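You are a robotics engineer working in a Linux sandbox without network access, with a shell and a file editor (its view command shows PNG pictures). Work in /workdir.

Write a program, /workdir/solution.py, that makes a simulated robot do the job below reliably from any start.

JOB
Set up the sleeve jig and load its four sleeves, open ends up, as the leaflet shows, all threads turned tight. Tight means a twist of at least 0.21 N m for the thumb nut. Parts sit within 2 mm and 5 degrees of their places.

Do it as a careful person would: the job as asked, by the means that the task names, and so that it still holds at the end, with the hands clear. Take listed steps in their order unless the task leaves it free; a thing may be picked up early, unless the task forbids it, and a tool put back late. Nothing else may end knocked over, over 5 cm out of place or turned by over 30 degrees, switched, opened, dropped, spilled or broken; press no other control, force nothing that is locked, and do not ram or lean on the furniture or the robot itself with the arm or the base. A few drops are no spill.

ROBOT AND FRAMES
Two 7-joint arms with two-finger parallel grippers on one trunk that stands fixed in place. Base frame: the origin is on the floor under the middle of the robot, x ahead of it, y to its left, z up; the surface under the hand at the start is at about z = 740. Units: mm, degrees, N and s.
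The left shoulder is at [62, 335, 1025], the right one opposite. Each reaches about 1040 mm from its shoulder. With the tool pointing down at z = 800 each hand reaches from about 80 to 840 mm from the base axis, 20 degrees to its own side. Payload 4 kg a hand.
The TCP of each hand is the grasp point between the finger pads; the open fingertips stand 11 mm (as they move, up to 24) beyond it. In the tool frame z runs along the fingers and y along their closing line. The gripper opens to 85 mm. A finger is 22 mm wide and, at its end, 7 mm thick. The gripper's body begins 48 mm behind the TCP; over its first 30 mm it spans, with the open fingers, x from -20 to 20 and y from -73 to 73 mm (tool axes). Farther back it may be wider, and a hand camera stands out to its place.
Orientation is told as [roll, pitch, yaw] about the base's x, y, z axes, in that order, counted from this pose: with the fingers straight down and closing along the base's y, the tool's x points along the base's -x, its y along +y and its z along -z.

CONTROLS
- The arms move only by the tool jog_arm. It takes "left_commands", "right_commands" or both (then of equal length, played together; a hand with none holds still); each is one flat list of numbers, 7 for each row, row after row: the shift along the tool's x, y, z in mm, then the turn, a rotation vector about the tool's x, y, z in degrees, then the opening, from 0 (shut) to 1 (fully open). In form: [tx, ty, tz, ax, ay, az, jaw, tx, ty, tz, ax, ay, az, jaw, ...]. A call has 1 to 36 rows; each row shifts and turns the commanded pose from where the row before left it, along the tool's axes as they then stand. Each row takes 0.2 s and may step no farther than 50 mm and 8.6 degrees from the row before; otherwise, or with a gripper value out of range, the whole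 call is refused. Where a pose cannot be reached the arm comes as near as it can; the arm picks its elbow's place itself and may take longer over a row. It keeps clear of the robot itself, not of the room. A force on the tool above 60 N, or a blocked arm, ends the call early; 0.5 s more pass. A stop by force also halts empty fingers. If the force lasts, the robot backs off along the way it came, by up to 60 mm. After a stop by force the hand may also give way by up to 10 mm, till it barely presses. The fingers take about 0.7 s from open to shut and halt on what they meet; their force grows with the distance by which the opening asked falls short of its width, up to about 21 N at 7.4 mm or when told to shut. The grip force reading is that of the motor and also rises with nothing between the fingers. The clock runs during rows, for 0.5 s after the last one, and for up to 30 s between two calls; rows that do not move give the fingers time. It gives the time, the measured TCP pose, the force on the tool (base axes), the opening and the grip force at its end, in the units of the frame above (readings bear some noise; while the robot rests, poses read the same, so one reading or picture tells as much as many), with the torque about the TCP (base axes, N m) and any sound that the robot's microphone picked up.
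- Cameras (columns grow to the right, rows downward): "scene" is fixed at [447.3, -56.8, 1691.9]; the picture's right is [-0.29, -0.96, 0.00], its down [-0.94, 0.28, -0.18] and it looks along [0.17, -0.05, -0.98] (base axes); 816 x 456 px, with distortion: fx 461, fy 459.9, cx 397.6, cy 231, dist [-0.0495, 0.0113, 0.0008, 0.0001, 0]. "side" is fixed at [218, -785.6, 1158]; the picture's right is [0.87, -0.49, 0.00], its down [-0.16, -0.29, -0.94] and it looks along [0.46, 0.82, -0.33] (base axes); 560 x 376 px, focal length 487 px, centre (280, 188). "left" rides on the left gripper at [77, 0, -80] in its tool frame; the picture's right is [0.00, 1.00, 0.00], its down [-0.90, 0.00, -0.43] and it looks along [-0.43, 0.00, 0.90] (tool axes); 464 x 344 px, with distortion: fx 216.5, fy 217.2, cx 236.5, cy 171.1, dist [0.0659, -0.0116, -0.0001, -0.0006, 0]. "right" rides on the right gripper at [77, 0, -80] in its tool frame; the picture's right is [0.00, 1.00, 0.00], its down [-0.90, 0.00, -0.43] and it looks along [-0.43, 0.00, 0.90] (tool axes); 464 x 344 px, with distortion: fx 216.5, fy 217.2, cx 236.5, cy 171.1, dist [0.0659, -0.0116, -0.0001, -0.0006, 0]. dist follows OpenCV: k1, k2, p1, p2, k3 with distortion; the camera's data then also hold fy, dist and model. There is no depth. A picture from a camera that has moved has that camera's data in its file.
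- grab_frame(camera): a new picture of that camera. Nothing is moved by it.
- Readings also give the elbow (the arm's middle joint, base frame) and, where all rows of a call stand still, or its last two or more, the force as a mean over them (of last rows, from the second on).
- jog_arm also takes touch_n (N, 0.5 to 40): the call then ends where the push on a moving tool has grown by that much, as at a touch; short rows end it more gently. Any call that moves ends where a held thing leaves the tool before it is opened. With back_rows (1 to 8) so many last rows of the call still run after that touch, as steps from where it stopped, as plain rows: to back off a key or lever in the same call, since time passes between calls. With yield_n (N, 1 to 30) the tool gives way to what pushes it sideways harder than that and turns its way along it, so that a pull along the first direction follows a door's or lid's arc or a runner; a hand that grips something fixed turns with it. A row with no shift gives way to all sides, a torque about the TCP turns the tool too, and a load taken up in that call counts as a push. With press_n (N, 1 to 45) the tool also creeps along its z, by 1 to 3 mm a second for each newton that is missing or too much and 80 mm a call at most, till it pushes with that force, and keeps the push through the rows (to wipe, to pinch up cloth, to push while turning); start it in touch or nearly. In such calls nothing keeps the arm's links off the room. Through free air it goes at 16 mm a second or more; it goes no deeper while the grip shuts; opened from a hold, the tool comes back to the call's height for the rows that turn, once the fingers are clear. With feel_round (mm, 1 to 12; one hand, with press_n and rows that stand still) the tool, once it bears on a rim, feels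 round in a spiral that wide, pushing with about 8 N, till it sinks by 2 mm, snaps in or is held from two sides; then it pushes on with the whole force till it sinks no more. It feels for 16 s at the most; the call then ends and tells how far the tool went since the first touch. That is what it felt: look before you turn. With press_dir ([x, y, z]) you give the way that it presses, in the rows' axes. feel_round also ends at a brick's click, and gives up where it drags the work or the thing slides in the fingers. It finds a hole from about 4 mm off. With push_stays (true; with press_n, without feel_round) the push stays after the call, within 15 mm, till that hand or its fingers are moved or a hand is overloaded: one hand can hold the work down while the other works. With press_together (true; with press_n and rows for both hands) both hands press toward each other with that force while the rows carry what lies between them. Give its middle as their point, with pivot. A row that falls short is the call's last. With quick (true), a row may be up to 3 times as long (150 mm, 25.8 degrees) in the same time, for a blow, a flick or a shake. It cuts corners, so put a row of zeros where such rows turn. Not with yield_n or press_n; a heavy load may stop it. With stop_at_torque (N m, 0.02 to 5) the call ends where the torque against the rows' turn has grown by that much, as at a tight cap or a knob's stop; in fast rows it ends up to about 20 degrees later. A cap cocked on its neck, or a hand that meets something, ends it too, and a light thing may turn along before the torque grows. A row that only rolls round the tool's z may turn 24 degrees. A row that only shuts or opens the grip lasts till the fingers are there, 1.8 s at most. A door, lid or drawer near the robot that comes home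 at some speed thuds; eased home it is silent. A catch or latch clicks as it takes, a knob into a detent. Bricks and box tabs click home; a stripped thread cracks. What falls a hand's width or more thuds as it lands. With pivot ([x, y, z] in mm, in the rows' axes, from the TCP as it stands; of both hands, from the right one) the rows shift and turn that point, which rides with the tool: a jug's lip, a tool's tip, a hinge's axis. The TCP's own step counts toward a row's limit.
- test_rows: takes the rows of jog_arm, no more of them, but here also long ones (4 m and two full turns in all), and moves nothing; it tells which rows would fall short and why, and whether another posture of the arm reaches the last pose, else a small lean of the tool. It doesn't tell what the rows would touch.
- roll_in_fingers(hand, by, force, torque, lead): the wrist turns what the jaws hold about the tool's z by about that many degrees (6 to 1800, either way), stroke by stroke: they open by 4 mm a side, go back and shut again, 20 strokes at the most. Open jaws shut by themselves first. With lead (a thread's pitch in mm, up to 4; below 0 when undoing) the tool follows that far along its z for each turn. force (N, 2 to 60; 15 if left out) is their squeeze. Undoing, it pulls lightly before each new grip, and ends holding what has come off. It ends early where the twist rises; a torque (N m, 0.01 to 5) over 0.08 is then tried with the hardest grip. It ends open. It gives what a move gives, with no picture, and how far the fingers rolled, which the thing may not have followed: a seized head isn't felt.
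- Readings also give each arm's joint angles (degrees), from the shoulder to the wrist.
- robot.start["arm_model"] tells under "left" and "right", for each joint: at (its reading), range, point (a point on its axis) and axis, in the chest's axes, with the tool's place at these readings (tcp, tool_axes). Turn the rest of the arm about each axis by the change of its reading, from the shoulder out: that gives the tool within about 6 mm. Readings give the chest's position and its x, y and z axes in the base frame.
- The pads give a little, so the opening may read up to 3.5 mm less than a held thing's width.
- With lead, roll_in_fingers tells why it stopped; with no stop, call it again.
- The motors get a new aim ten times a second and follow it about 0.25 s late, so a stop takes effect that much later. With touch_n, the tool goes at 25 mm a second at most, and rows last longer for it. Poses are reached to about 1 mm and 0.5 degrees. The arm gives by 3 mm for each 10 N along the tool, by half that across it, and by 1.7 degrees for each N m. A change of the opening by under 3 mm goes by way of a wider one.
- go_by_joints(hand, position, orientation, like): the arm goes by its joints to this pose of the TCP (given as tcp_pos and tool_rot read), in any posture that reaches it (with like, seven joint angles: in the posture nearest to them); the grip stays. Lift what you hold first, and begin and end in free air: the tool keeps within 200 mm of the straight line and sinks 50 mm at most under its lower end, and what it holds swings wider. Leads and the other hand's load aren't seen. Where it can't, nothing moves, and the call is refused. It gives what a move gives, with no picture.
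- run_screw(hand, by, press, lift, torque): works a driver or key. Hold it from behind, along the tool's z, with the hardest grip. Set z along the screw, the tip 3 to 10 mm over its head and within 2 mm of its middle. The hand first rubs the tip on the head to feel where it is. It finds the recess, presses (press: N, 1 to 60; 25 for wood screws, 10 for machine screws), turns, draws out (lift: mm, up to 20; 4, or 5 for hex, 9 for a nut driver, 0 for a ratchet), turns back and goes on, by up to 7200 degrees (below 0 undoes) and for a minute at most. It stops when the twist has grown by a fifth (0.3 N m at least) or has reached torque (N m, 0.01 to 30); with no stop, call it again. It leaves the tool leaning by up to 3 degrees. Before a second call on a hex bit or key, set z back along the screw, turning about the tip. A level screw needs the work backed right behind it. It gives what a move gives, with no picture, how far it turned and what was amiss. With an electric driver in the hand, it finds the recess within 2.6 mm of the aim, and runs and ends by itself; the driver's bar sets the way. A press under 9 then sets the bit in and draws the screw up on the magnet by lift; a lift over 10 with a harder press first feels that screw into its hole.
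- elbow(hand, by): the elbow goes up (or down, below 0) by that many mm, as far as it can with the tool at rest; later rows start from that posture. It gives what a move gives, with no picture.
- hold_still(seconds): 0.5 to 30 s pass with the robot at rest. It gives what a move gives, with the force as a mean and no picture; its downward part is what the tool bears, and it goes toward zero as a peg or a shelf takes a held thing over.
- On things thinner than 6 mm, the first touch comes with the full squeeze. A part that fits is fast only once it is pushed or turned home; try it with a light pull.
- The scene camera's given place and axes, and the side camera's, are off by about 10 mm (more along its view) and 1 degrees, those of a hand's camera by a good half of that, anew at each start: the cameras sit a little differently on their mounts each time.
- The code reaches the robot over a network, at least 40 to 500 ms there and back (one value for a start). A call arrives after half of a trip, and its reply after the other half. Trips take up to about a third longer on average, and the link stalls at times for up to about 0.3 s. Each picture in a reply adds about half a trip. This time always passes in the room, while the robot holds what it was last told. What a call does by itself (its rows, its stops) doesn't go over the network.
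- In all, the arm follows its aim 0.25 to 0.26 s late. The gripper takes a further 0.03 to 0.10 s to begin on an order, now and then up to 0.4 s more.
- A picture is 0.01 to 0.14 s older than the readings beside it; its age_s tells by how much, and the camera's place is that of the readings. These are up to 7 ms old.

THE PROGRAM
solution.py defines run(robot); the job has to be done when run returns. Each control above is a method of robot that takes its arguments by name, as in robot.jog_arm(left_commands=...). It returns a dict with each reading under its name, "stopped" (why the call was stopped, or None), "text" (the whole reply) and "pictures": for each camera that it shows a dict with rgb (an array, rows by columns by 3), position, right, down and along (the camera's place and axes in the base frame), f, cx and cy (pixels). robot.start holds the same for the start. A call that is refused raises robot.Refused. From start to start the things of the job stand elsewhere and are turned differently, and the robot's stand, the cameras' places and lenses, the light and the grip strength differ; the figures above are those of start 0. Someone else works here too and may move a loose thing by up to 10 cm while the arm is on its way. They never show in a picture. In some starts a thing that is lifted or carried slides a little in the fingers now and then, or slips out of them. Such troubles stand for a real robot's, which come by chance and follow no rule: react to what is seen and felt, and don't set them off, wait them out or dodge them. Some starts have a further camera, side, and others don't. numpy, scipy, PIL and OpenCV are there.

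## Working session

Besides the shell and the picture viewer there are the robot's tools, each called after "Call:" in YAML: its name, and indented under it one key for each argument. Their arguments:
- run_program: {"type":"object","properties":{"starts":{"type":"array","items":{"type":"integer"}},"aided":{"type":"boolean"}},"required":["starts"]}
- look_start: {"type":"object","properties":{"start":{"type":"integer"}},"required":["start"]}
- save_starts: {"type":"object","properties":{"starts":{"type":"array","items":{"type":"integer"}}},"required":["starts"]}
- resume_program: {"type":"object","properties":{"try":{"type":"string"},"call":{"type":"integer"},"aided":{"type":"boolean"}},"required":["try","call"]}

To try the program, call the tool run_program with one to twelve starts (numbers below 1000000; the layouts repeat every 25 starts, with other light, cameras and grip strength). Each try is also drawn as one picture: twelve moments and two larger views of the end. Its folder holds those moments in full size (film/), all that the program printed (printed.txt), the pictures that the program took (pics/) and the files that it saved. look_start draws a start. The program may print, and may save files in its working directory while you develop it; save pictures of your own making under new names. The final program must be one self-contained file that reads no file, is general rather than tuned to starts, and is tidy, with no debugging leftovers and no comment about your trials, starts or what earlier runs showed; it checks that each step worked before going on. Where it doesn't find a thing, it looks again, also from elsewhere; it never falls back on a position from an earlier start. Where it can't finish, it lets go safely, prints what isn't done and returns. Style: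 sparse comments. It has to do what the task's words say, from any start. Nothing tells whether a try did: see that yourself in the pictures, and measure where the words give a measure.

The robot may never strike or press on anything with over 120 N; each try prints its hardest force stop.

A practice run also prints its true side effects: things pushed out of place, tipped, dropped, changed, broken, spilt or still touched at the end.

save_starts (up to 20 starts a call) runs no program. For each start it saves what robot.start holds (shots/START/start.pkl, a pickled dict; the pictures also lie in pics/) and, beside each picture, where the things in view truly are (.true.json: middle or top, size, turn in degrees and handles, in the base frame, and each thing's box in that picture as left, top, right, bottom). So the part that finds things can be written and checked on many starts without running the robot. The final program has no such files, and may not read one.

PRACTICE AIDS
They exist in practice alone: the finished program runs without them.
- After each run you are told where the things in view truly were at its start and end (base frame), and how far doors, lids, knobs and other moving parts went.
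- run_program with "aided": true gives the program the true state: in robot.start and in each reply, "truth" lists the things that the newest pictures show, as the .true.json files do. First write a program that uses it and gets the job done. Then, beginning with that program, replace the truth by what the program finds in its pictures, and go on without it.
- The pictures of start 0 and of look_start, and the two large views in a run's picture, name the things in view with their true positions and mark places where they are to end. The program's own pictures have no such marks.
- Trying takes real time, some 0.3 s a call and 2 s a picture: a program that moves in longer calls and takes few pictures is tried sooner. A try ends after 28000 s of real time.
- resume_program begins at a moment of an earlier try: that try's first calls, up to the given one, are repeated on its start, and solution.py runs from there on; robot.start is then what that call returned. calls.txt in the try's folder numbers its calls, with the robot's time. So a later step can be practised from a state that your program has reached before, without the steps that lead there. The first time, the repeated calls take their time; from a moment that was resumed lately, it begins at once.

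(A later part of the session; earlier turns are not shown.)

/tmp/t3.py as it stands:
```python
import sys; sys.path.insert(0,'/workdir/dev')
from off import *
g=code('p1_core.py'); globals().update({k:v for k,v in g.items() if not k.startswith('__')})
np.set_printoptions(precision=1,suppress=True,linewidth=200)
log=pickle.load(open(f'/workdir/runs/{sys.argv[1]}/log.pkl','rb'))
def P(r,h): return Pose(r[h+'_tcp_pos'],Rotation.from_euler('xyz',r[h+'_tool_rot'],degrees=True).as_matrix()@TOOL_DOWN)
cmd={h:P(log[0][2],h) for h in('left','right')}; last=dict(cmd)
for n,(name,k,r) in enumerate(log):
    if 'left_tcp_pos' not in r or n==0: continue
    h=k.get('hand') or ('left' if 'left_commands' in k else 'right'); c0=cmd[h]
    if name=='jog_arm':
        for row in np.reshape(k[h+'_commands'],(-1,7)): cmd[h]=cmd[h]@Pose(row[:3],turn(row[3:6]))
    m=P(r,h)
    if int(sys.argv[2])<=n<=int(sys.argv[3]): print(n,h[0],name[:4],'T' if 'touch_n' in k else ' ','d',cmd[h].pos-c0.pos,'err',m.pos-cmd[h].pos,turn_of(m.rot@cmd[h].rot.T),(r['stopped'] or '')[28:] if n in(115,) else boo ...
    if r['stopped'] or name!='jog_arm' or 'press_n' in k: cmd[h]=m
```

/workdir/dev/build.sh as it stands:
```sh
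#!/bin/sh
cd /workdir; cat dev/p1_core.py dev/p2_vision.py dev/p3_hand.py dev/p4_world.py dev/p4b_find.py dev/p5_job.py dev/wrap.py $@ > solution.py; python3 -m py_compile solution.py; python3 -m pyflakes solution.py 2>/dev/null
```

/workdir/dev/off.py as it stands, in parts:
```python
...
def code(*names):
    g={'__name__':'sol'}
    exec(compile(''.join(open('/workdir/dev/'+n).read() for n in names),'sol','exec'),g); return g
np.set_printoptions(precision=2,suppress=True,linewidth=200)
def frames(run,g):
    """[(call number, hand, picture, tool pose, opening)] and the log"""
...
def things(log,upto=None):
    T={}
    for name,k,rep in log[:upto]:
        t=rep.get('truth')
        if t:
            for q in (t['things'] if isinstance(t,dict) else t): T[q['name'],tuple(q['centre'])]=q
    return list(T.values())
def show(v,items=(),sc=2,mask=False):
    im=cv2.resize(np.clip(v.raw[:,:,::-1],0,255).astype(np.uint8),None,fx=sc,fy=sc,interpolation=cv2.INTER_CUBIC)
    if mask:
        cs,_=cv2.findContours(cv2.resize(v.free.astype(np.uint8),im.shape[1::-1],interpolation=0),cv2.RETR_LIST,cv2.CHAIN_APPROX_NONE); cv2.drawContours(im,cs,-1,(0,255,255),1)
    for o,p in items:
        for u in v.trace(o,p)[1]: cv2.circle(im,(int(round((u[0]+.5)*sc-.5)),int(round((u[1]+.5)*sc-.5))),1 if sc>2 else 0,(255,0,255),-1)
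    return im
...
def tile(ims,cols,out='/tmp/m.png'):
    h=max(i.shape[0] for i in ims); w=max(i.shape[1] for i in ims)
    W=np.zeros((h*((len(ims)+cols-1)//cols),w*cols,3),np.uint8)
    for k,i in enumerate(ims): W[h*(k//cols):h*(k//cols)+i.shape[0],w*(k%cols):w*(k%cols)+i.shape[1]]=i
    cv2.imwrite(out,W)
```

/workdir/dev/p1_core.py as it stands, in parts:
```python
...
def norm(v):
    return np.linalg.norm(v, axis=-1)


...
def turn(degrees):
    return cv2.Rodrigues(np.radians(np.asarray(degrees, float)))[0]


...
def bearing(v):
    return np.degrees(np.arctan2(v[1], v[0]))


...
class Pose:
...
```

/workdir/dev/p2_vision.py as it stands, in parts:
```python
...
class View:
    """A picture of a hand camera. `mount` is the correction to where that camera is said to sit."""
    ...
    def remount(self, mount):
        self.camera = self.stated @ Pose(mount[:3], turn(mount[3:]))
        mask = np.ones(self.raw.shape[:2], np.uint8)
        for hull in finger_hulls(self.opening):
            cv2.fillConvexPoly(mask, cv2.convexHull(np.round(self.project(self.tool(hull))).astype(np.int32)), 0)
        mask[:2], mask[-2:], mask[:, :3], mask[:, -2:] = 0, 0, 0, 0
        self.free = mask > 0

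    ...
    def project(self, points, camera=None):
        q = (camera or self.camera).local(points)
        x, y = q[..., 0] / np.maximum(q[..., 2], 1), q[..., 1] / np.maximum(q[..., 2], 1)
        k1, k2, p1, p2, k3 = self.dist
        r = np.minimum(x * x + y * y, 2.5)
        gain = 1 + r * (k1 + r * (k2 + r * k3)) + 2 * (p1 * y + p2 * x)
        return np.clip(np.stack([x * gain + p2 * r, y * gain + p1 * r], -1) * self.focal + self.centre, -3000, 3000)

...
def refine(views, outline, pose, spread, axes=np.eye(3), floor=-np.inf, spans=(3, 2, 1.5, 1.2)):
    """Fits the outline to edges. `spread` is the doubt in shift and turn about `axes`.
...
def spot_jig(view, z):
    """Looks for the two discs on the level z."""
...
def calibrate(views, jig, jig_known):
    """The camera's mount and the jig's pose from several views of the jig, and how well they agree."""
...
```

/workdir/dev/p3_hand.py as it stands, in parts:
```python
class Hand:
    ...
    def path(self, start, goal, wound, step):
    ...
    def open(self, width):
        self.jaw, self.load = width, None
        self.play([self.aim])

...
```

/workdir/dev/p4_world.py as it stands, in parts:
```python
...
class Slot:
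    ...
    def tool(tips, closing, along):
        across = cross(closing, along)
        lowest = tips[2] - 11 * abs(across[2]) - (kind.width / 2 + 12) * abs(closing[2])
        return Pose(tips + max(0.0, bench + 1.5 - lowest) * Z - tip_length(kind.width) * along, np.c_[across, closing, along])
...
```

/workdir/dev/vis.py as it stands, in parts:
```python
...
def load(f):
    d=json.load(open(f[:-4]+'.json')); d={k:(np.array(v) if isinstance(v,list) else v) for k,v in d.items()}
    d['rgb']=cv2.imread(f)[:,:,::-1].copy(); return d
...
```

```bash
cd /workdir; head -12 runs/009_start22/printed.txt | cut -c1-200;  head -4 runs/009_start4/printed.txt | cut -c1-200; python3 /tmp/t3.py 009_start22 25 56; sed -n '44,54p' runs/009_start22/calls.log | cut -c1-300; grep -n "out of reach" runs/009_start4/calls.log | cut -c1-420; sed -n '66,69p' runs/009_start4/calls.log | cut -c1-150
```

```text
[13 29] calibrated right [-3.   3.3 12.4  0.6  0.2 -0.9] [605.3 -70.  785. ] 0.09 0.74
[24 62] calibrated left [-0.5 -4.5 12.5  0.6 -0.4 -0. ] [606.  -70.5 783.6] 0.09 0.77
[24 62] holder [   9.3 -224.5  -19.3] 0.62 leaflet [219.6   0.3 -44.1]
[24 62] noticed blue nest [429.3 -65.3 753. ] [ 0. -0.  1.] 0.75
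[24 62] noticed blue nest [687.4 157.4 753. ] [-0.  0.  1.] 0.74
[24 62] noticed red nest [ 499.7 -118.6  753. ] [-0.  0.  1.] 0.7
[24 62] noticed thumb nut [465.2  14.5 748. ] [ 0. -0.  1.] 0.67
[24 62] noticed red nest [695.1 -53.6 753. ] [-0. -0.  1.] 0.66
[24 62] noticed thumb nut [669.3 205.7 748. ] [ 0. -0.  1.] 0.58
[24 62] bridge [740.1 -69.6 759.7] [-0.1 -1.9  0.3] 0.51
[53 129] grip plan right [ 636.4 -273.8  820.5] (np.float64(-75.00000000000003), array([-0.8, -0.6,  0. ])) 26.0 2.24
[55 132] examined aluminium sleeve [ 636.8 -274.3  781.3] [-0.  0.  1.] 0.39 1.0 truth-est [ 0.2 -0.7 -3.3] tilt 0 yaw 90.0
[13 29] calibrated right [  5.7   2.8 -15.1   0.7  -0.2  -0.2] [ 605.4 -219.4  784.8] 0.23 0.66
[24 61] calibrated left [ 1.6  2.8 15.  -0.6  0.2  0.1] [ 605.4 -218.9  784.4] -0.08 0.8
[24 61] holder [   9.2 -224.8  -19. ] 0.73 leaflet [213.8   9.2 -43. ]
[24 61] noticed red nest [605.9 -16.6 752.8] [-0. -0.  1.] 0.76
25 l jog_   d [-241.7  474.1   97.7] err [-0.7 -0.1  2.9] [ 0.2 -0.1 -0.2] False
26 r jog_   d [ 174.9  300.3 -115.8] err [ 2.  -0.7  0.3] [-0.3 -0.   0.2] False
27 r jog_ T d [ -0.  -0. -15.] err [ 1.1 -0.7 -1.3] [-0.3 -0.   0.2] False
28 r jog_ T d [ 0.  0. 15.] err [1.  0.1 0.2] [-0.1 -0.1  0.2] False
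29 r jog_ T d [ -0.  -0. -15.] err [ 1.3 -0.2 -0.4] [-0.3 -0.   0.2] False
30 r jog_ T d [ 0.  0. 15.] err [ 1.8 -0.2 -0.2] [-0.2 -0.1  0.2] False
31 r jog_ T d [ -0.  -0. -15.] err [ 1.  -0.1 -0. ] [-0.3 -0.   0.2] False
32 r jog_ T d [ 0.  0. 15.] err [1.  0.1 0.2] [-0.2 -0.1  0.2] False
33 r jog_   d [-0.1  0.3 -0. ] err [ 1.1 -0.2 -0.1] [-0.2  0.   0.2] False
34 r jog_   d [ 0.1 -0.3  0. ] err [ 0.9  0.1 -0. ] [-0.2  0.   0.2] False
35 r jog_   d [-0.1  0.3 -0. ] err [ 1.1 -0.3 -0.1] [-0.2  0.   0.2] False
36 r jog_   d [ 0.1 -0.3  0. ] err [ 0.9  0.1 -0.1] [-0.2  0.   0.2] False
37 r jog_   d [-0.1  0.3 -0. ] err [ 1.1 -0.2 -0.1] [-0.2  0.   0.2] False
38 r jog_   d [ 0.1 -0.3  0. ] err [ 0.9 -0.  -0.1] [-0.2  0.   0.2] False
39 r jog_   d [-0. -0. -2.] err [ 0.8  0.1 -0.1] [-0.2  0.   0.2] False
40 r jog_   d [0. 0. 2.] err [1.3 0.2 0.3] [-0.2 -0.1  0.2] False
41 r jog_   d [-0. -0. -2.] err [ 0.8 -0.1 -0.4] [-0.2  0.   0.2] False
42 r jog_   d [0. 0. 2.] err [ 0.9 -0.1  0.2] [-0.2 -0.1  0.2] False
43 r jog_   d [-0. -0. -2.] err [ 0.6 -0.1 -0.3] [-0.2  0.   0.2] False
44 r jog_   d [0. 0. 2.] err [ 0.7 -0.2 -0.2] [-0.2 -0.1  0.2] False
45 r jog_   d [0. 0. 0.] err [  0.9  -0.  -10.9] [-0.2  0.   0.2] False
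46 r jog_   d [0. 0. 0.] err [-0.4 -0.1 10.8] [-0.  -0.1  0. ] False
47 r jog_   d [0. 0. 0.] err [  0.2   0.3 -10.5] [ 0.   0.1 -0. ] False
48 r jog_   d [0. 0. 0.] err [ 0.6 -0.7 10.7] [-0.  -0.1  0. ] False
49 r jog_   d [0. 0. 0.] err [ -0.9   0.5 -11. ] [ 0.   0.1 -0. ] False
50 r jog_   d [0. 0. 0.] err [-0.1 -0.1 11. ] [-0.  -0.1  0. ] False
51 r jog_   d [0. 0. 0.] err [  0.4   0.3 -10.1] [ 0.   0.1 -0. ] False
52 r jog_   d [0. 0. 0.] err [ 0.  -0.4  9.9] [-0.  -0.1  0. ] False
53 r jog_   d [ 0.  0. 10.] err [-0.2  0.2 -0.7] [ 0.   0.1 -0. ] False
54 r jog_   d [ 131.9 -144.5   -7.9] err [-1.4  0.1 -1.2] [ 0.3 -0.2  0. ] False
56 r jog_   d [  1.   -0.5 -29.8] err [-0.5  1.9 -2.1] [0.1 0.3 0. ] False
44 115.3 r jog_  [504.1 -128.6 884.3] [-0.1 -0.3 -59.9] F [0.1 -0.1 -0.3] Tz 0.03 o 85.3 j7 67.5 
45 116.8 r jog_ {'press_n': 6, 'press_dir': [0, 0, 1]} [504.3 -128.4 873.6] [-0.2 -0.2 -59.9] F [0.3 0.0 0.3] Tz 0.02 o 85.3 j7 67.0 
46 118.3 r jog_ {'press_n': 6, 'press_dir': [0, 0, -1]} [503.9 -128.5 884.4] [-0.1 -0.3 -59.9] F [-0.2 -0.4 0.0] Tz -0.02 o 85.3 j7 67.5 
47 119.8 r jog_ {'press_n': 6, 'press_dir': [0, 0, 1]} [504.1 -128.2 873.9] [-0.2 -0.2 -59.9] F [0.1 0.1 -0.1] Tz 0.01 o 85.3 j7 67.1 
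48 121.3 r jog_ {'press_n': 6, 'press_dir': [0, 0, -1]} [504.7 -128.9 884.6] [-0.1 -0.3 -59.9] F [1.0 0.0 0.1] Tz 0.02 o 85.3 j7 67.7 
49 123.0 r jog_ {'press_n': 6, 'press_dir': [0, 0, 1], 'yield_n': 3} [503.8 -128.4 873.6] [-0.2 -0.2 -59.9] F [-0.7 0.5 0.4] Tz 0.02 o 85.3 j7 67.1 
50 124.5 r jog_ {'press_n': 6, 'press_dir': [0, 0, -1], 'yield_n': 3} [503.7 -128.5 884.6] [-0.1 -0.3 -59.9] F [-0.2 0.0 -0.4] Tz 0.01 o 85.3 j7 67.6 
51 126.0 r jog_ {'press_n': 6, 'press_dir': [0, 0, 1], 'yield_n': 3} [504.1 -128.2 874.5] [-0.2 -0.2 -59.9] F [-0.5 0.0 -0.4] Tz -0.01 o 85.3 j7 67.2 
52 127.5 r jog_ {'press_n': 6, 'press_dir': [0, 0, -1], 'yield_n': 3} [504.1 -128.6 884.4] [-0.1 -0.3 -59.9] F [0.4 -0.1 0.4] Tz 0.0 o 85.3 j7 67.7 
53 128.8 r jog_  [503.9 -128.4 893.7] [-0.2 -0.2 -59.9] F [-0.3 -0.2 -0.3] Tz 0.03 o 85.3 j7 68.3 
54 131.9 r jog_  [634.6 -273.0 885.3] [0.7 -0.7 -75.0] F [-0.9 0.4 0.0] Tz -0.01 o 25.9 j7 77.6 
69:69 175.1 r jog_  [476.9 -165.6 875.9] [45.9 -0.6 -68.8] F [0.5 -0.3 -0.5] Tz -0.02 o 22.0 j7 -37.4 {'right hand out of reach, approached as far as the arm can': 'row 10 (row 10: joint 4 at its end (1 is at the shoulder); short by 10.0 mm and 2.0 degrees)'}
81:81 200.3 r jog_  [462.5 -155.6 876.2] [44.3 -1.6 -67.7] F [0.5 0.1 -0.1] Tz 0.04 o 21.9 j7 -19.5 {'right hand out of reach, approached as far as the arm can': 'row 11 (row 11: joint 4 at its end (1 is at the shoulder); short by 16.0 mm and 4.0 degrees)'}
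66 167.8 r jog_ {'touch_n': 5} [604.8 -17.9 776.3] [0.0 0.0 -60.0] F [0.9 -0.3 0.1] Tz -0.01 o 40.2 j7 65.6 
67 169.0 r jog_  [604.8 -17.9 776.4] [0.0 0.0 -60.0] F [0.1 -1.0 1.0] Tz -0.04 o 22.0 j7 65.6 
68 171.2 r jog_  [605.1 -18.6 816.2] [0.0 0.0 -60.0] F [0.2 0.0 -0.2] Tz 0.04 o 22.0 j7 67.0 
69 175.1 r jog_  [476.9 -165.6 875.9] [45.9 -0.6 -68.8] F [0.5 -0.3 -0.5] Tz -0.02 o 22.0 j7 -37.4 {'right hand out of reach, approached as far as the
```

```bash
cd /workdir; cat > /tmp/t4.py <<'E'
import sys; sys.path.insert(0,'/workdir/dev')
from off import *
g=code('p1_core.py','p2_vision.py','p3_hand.py','p4_world.py','p4b_find.py'); globals().update({k:v for k,v in g.items() if not k.startswith('__')})
cal={}
ims=[]
for run,n0 in (('009_start22',124),('009_start4',104)):
    fr,log=frames(run,g)
    A=[(n,h,View(p,np.zeros(6),t,o)) for n,h,p,t,o in fr]
    R=[v for n,h,v in A if h=='right'][:6]; L=[v for n,h,v in A if h=='left'][:4]
    j=spot_jig(R[0],785); j=Pose(j.pos,turn(bearing(j.rot[:,0])*Z))
    mr,j,q=calibrate(R,j,False); ml,jl,ql=calibrate(L,j,True); print(mr,j.pos,bearing(j.rot[:,0]),q,ml,jl.pos,bearing(jl.rot[:,0]),ql)
    cal[run]=(mr,ml,j.pos,j.rot)
    for n,h,v in A:
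        if n<=n0: continue
        v.remount(mr if h=='right' else ml)
        aim=v.tool([-55,0,85]); T=things([log[n]]); q=min(T,key=lambda q:norm((q['centre']-aim)[:2]))
        u=np.round(v.project(np.array(q['centre']))).astype(int); u=np.clip(u,50,v.size-50)
        im=cv2.resize(np.clip(v.raw[u[1]-50:u[1]+50,u[0]-50:u[0]+50,::-1],0,255).astype(np.uint8),None,fx=2.3,fy=2.3,interpolation=cv2.INTER_CUBIC)
        cv2.putText(im,f'{run[9:]} {n} {q["name"][:9]}',(2,12),0,.4,(0,255,255),1); ims.append(im)
pickle.dump(cal,open('/tmp/cal9.pkl','wb'))
tile(ims,8)
E
python3 /tmp/t4.py
```

```text
[-2.65  4.26 12.38  0.78  0.12 -0.55] [605.23 -70.09 785.37] -0.055572941451668016 0.7825342465753424 [ 0.   -4.13 12.19  0.62 -0.58  0.32] [605.92 -70.58 784.14] -0.05437858960706343 0.8180803571428571
[  5.96   2.85 -15.18   0.7   -0.26  -0.22] [ 605.41 -219.4   784.88] 0.23288976489502836 0.6541095890410958 [ 1.06  2.62 15.11 -0.62  0.34 -0.13] [ 605.47 -218.97  784.35] 0.2284896890444448 0.7968036529680366
```

View /tmp/m.png

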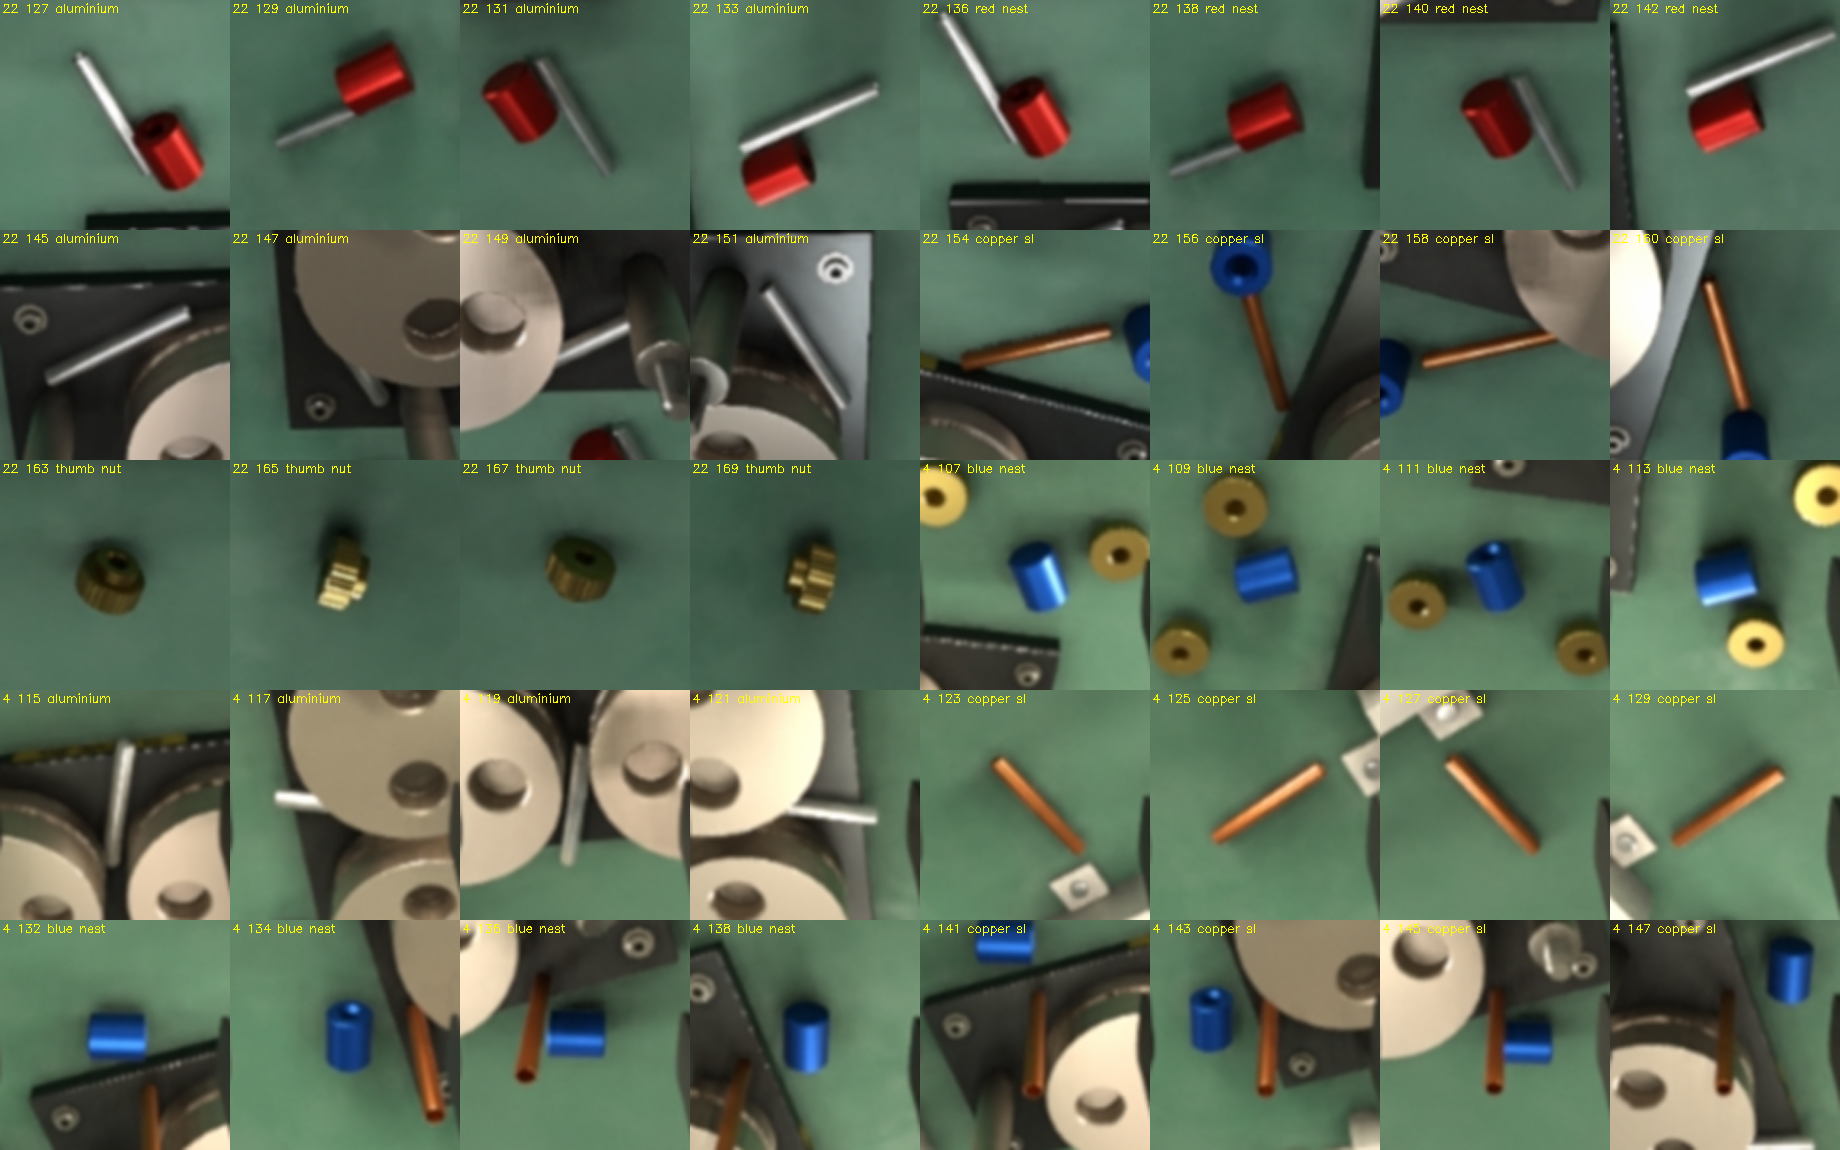

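```bash
cd /workdir; cat > /tmp/t5.py <<'E'
import sys; sys.path.insert(0,'/workdir/dev')
from off import *
g=code('p1_core.py','p2_vision.py','p3_hand.py','p4_world.py','p4b_find.py'); globals().update({k:v for k,v in g.items() if not k.startswith('__')})
run='009_start4'; mr,ml,jp,jr=pickle.load(open('/tmp/cal9.pkl','rb'))[run]
fr,log=frames(run,g); j=Pose(jp,jr)
R=[View(p,mr,t,o) for n,h,p,t,o in fr if h=='right'][:6]
ims=[]
for v in R:
    p,s=refine([v],jig_outline,j,[3,3,3,0,0,1]); print(p.pos-j.pos,bearing(p.rot[:,0]),s)
    u=np.round(v.project(j.pos)*3).astype(int); im=show(v,[(jig_outline,j)],sc=3); y0=max(0,u[1]-230); x0=max(0,u[0]-310)
    ims.append(im[y0:y0+460,x0:x0+620])
tile(ims,3)
E
python3 /tmp/t5.py
```

```text
[-0.5   1.92  1.63] 0.1938492436700007 0.6404109589041096
[0.04 2.18 1.87] 0.07496822341741409 0.5958904109589042
[ 0.07  0.   -0.18] 0.157230569127067 0.7808219178082192
[-0.05 -0.1   0.08] 0.27470040325162864 0.6712328767123288
[-0.3   0.2   0.38] 0.2331785525234447 0.75
[-0.17 -0.06  0.08] 0.5174133670209395 0.6575342465753424
```

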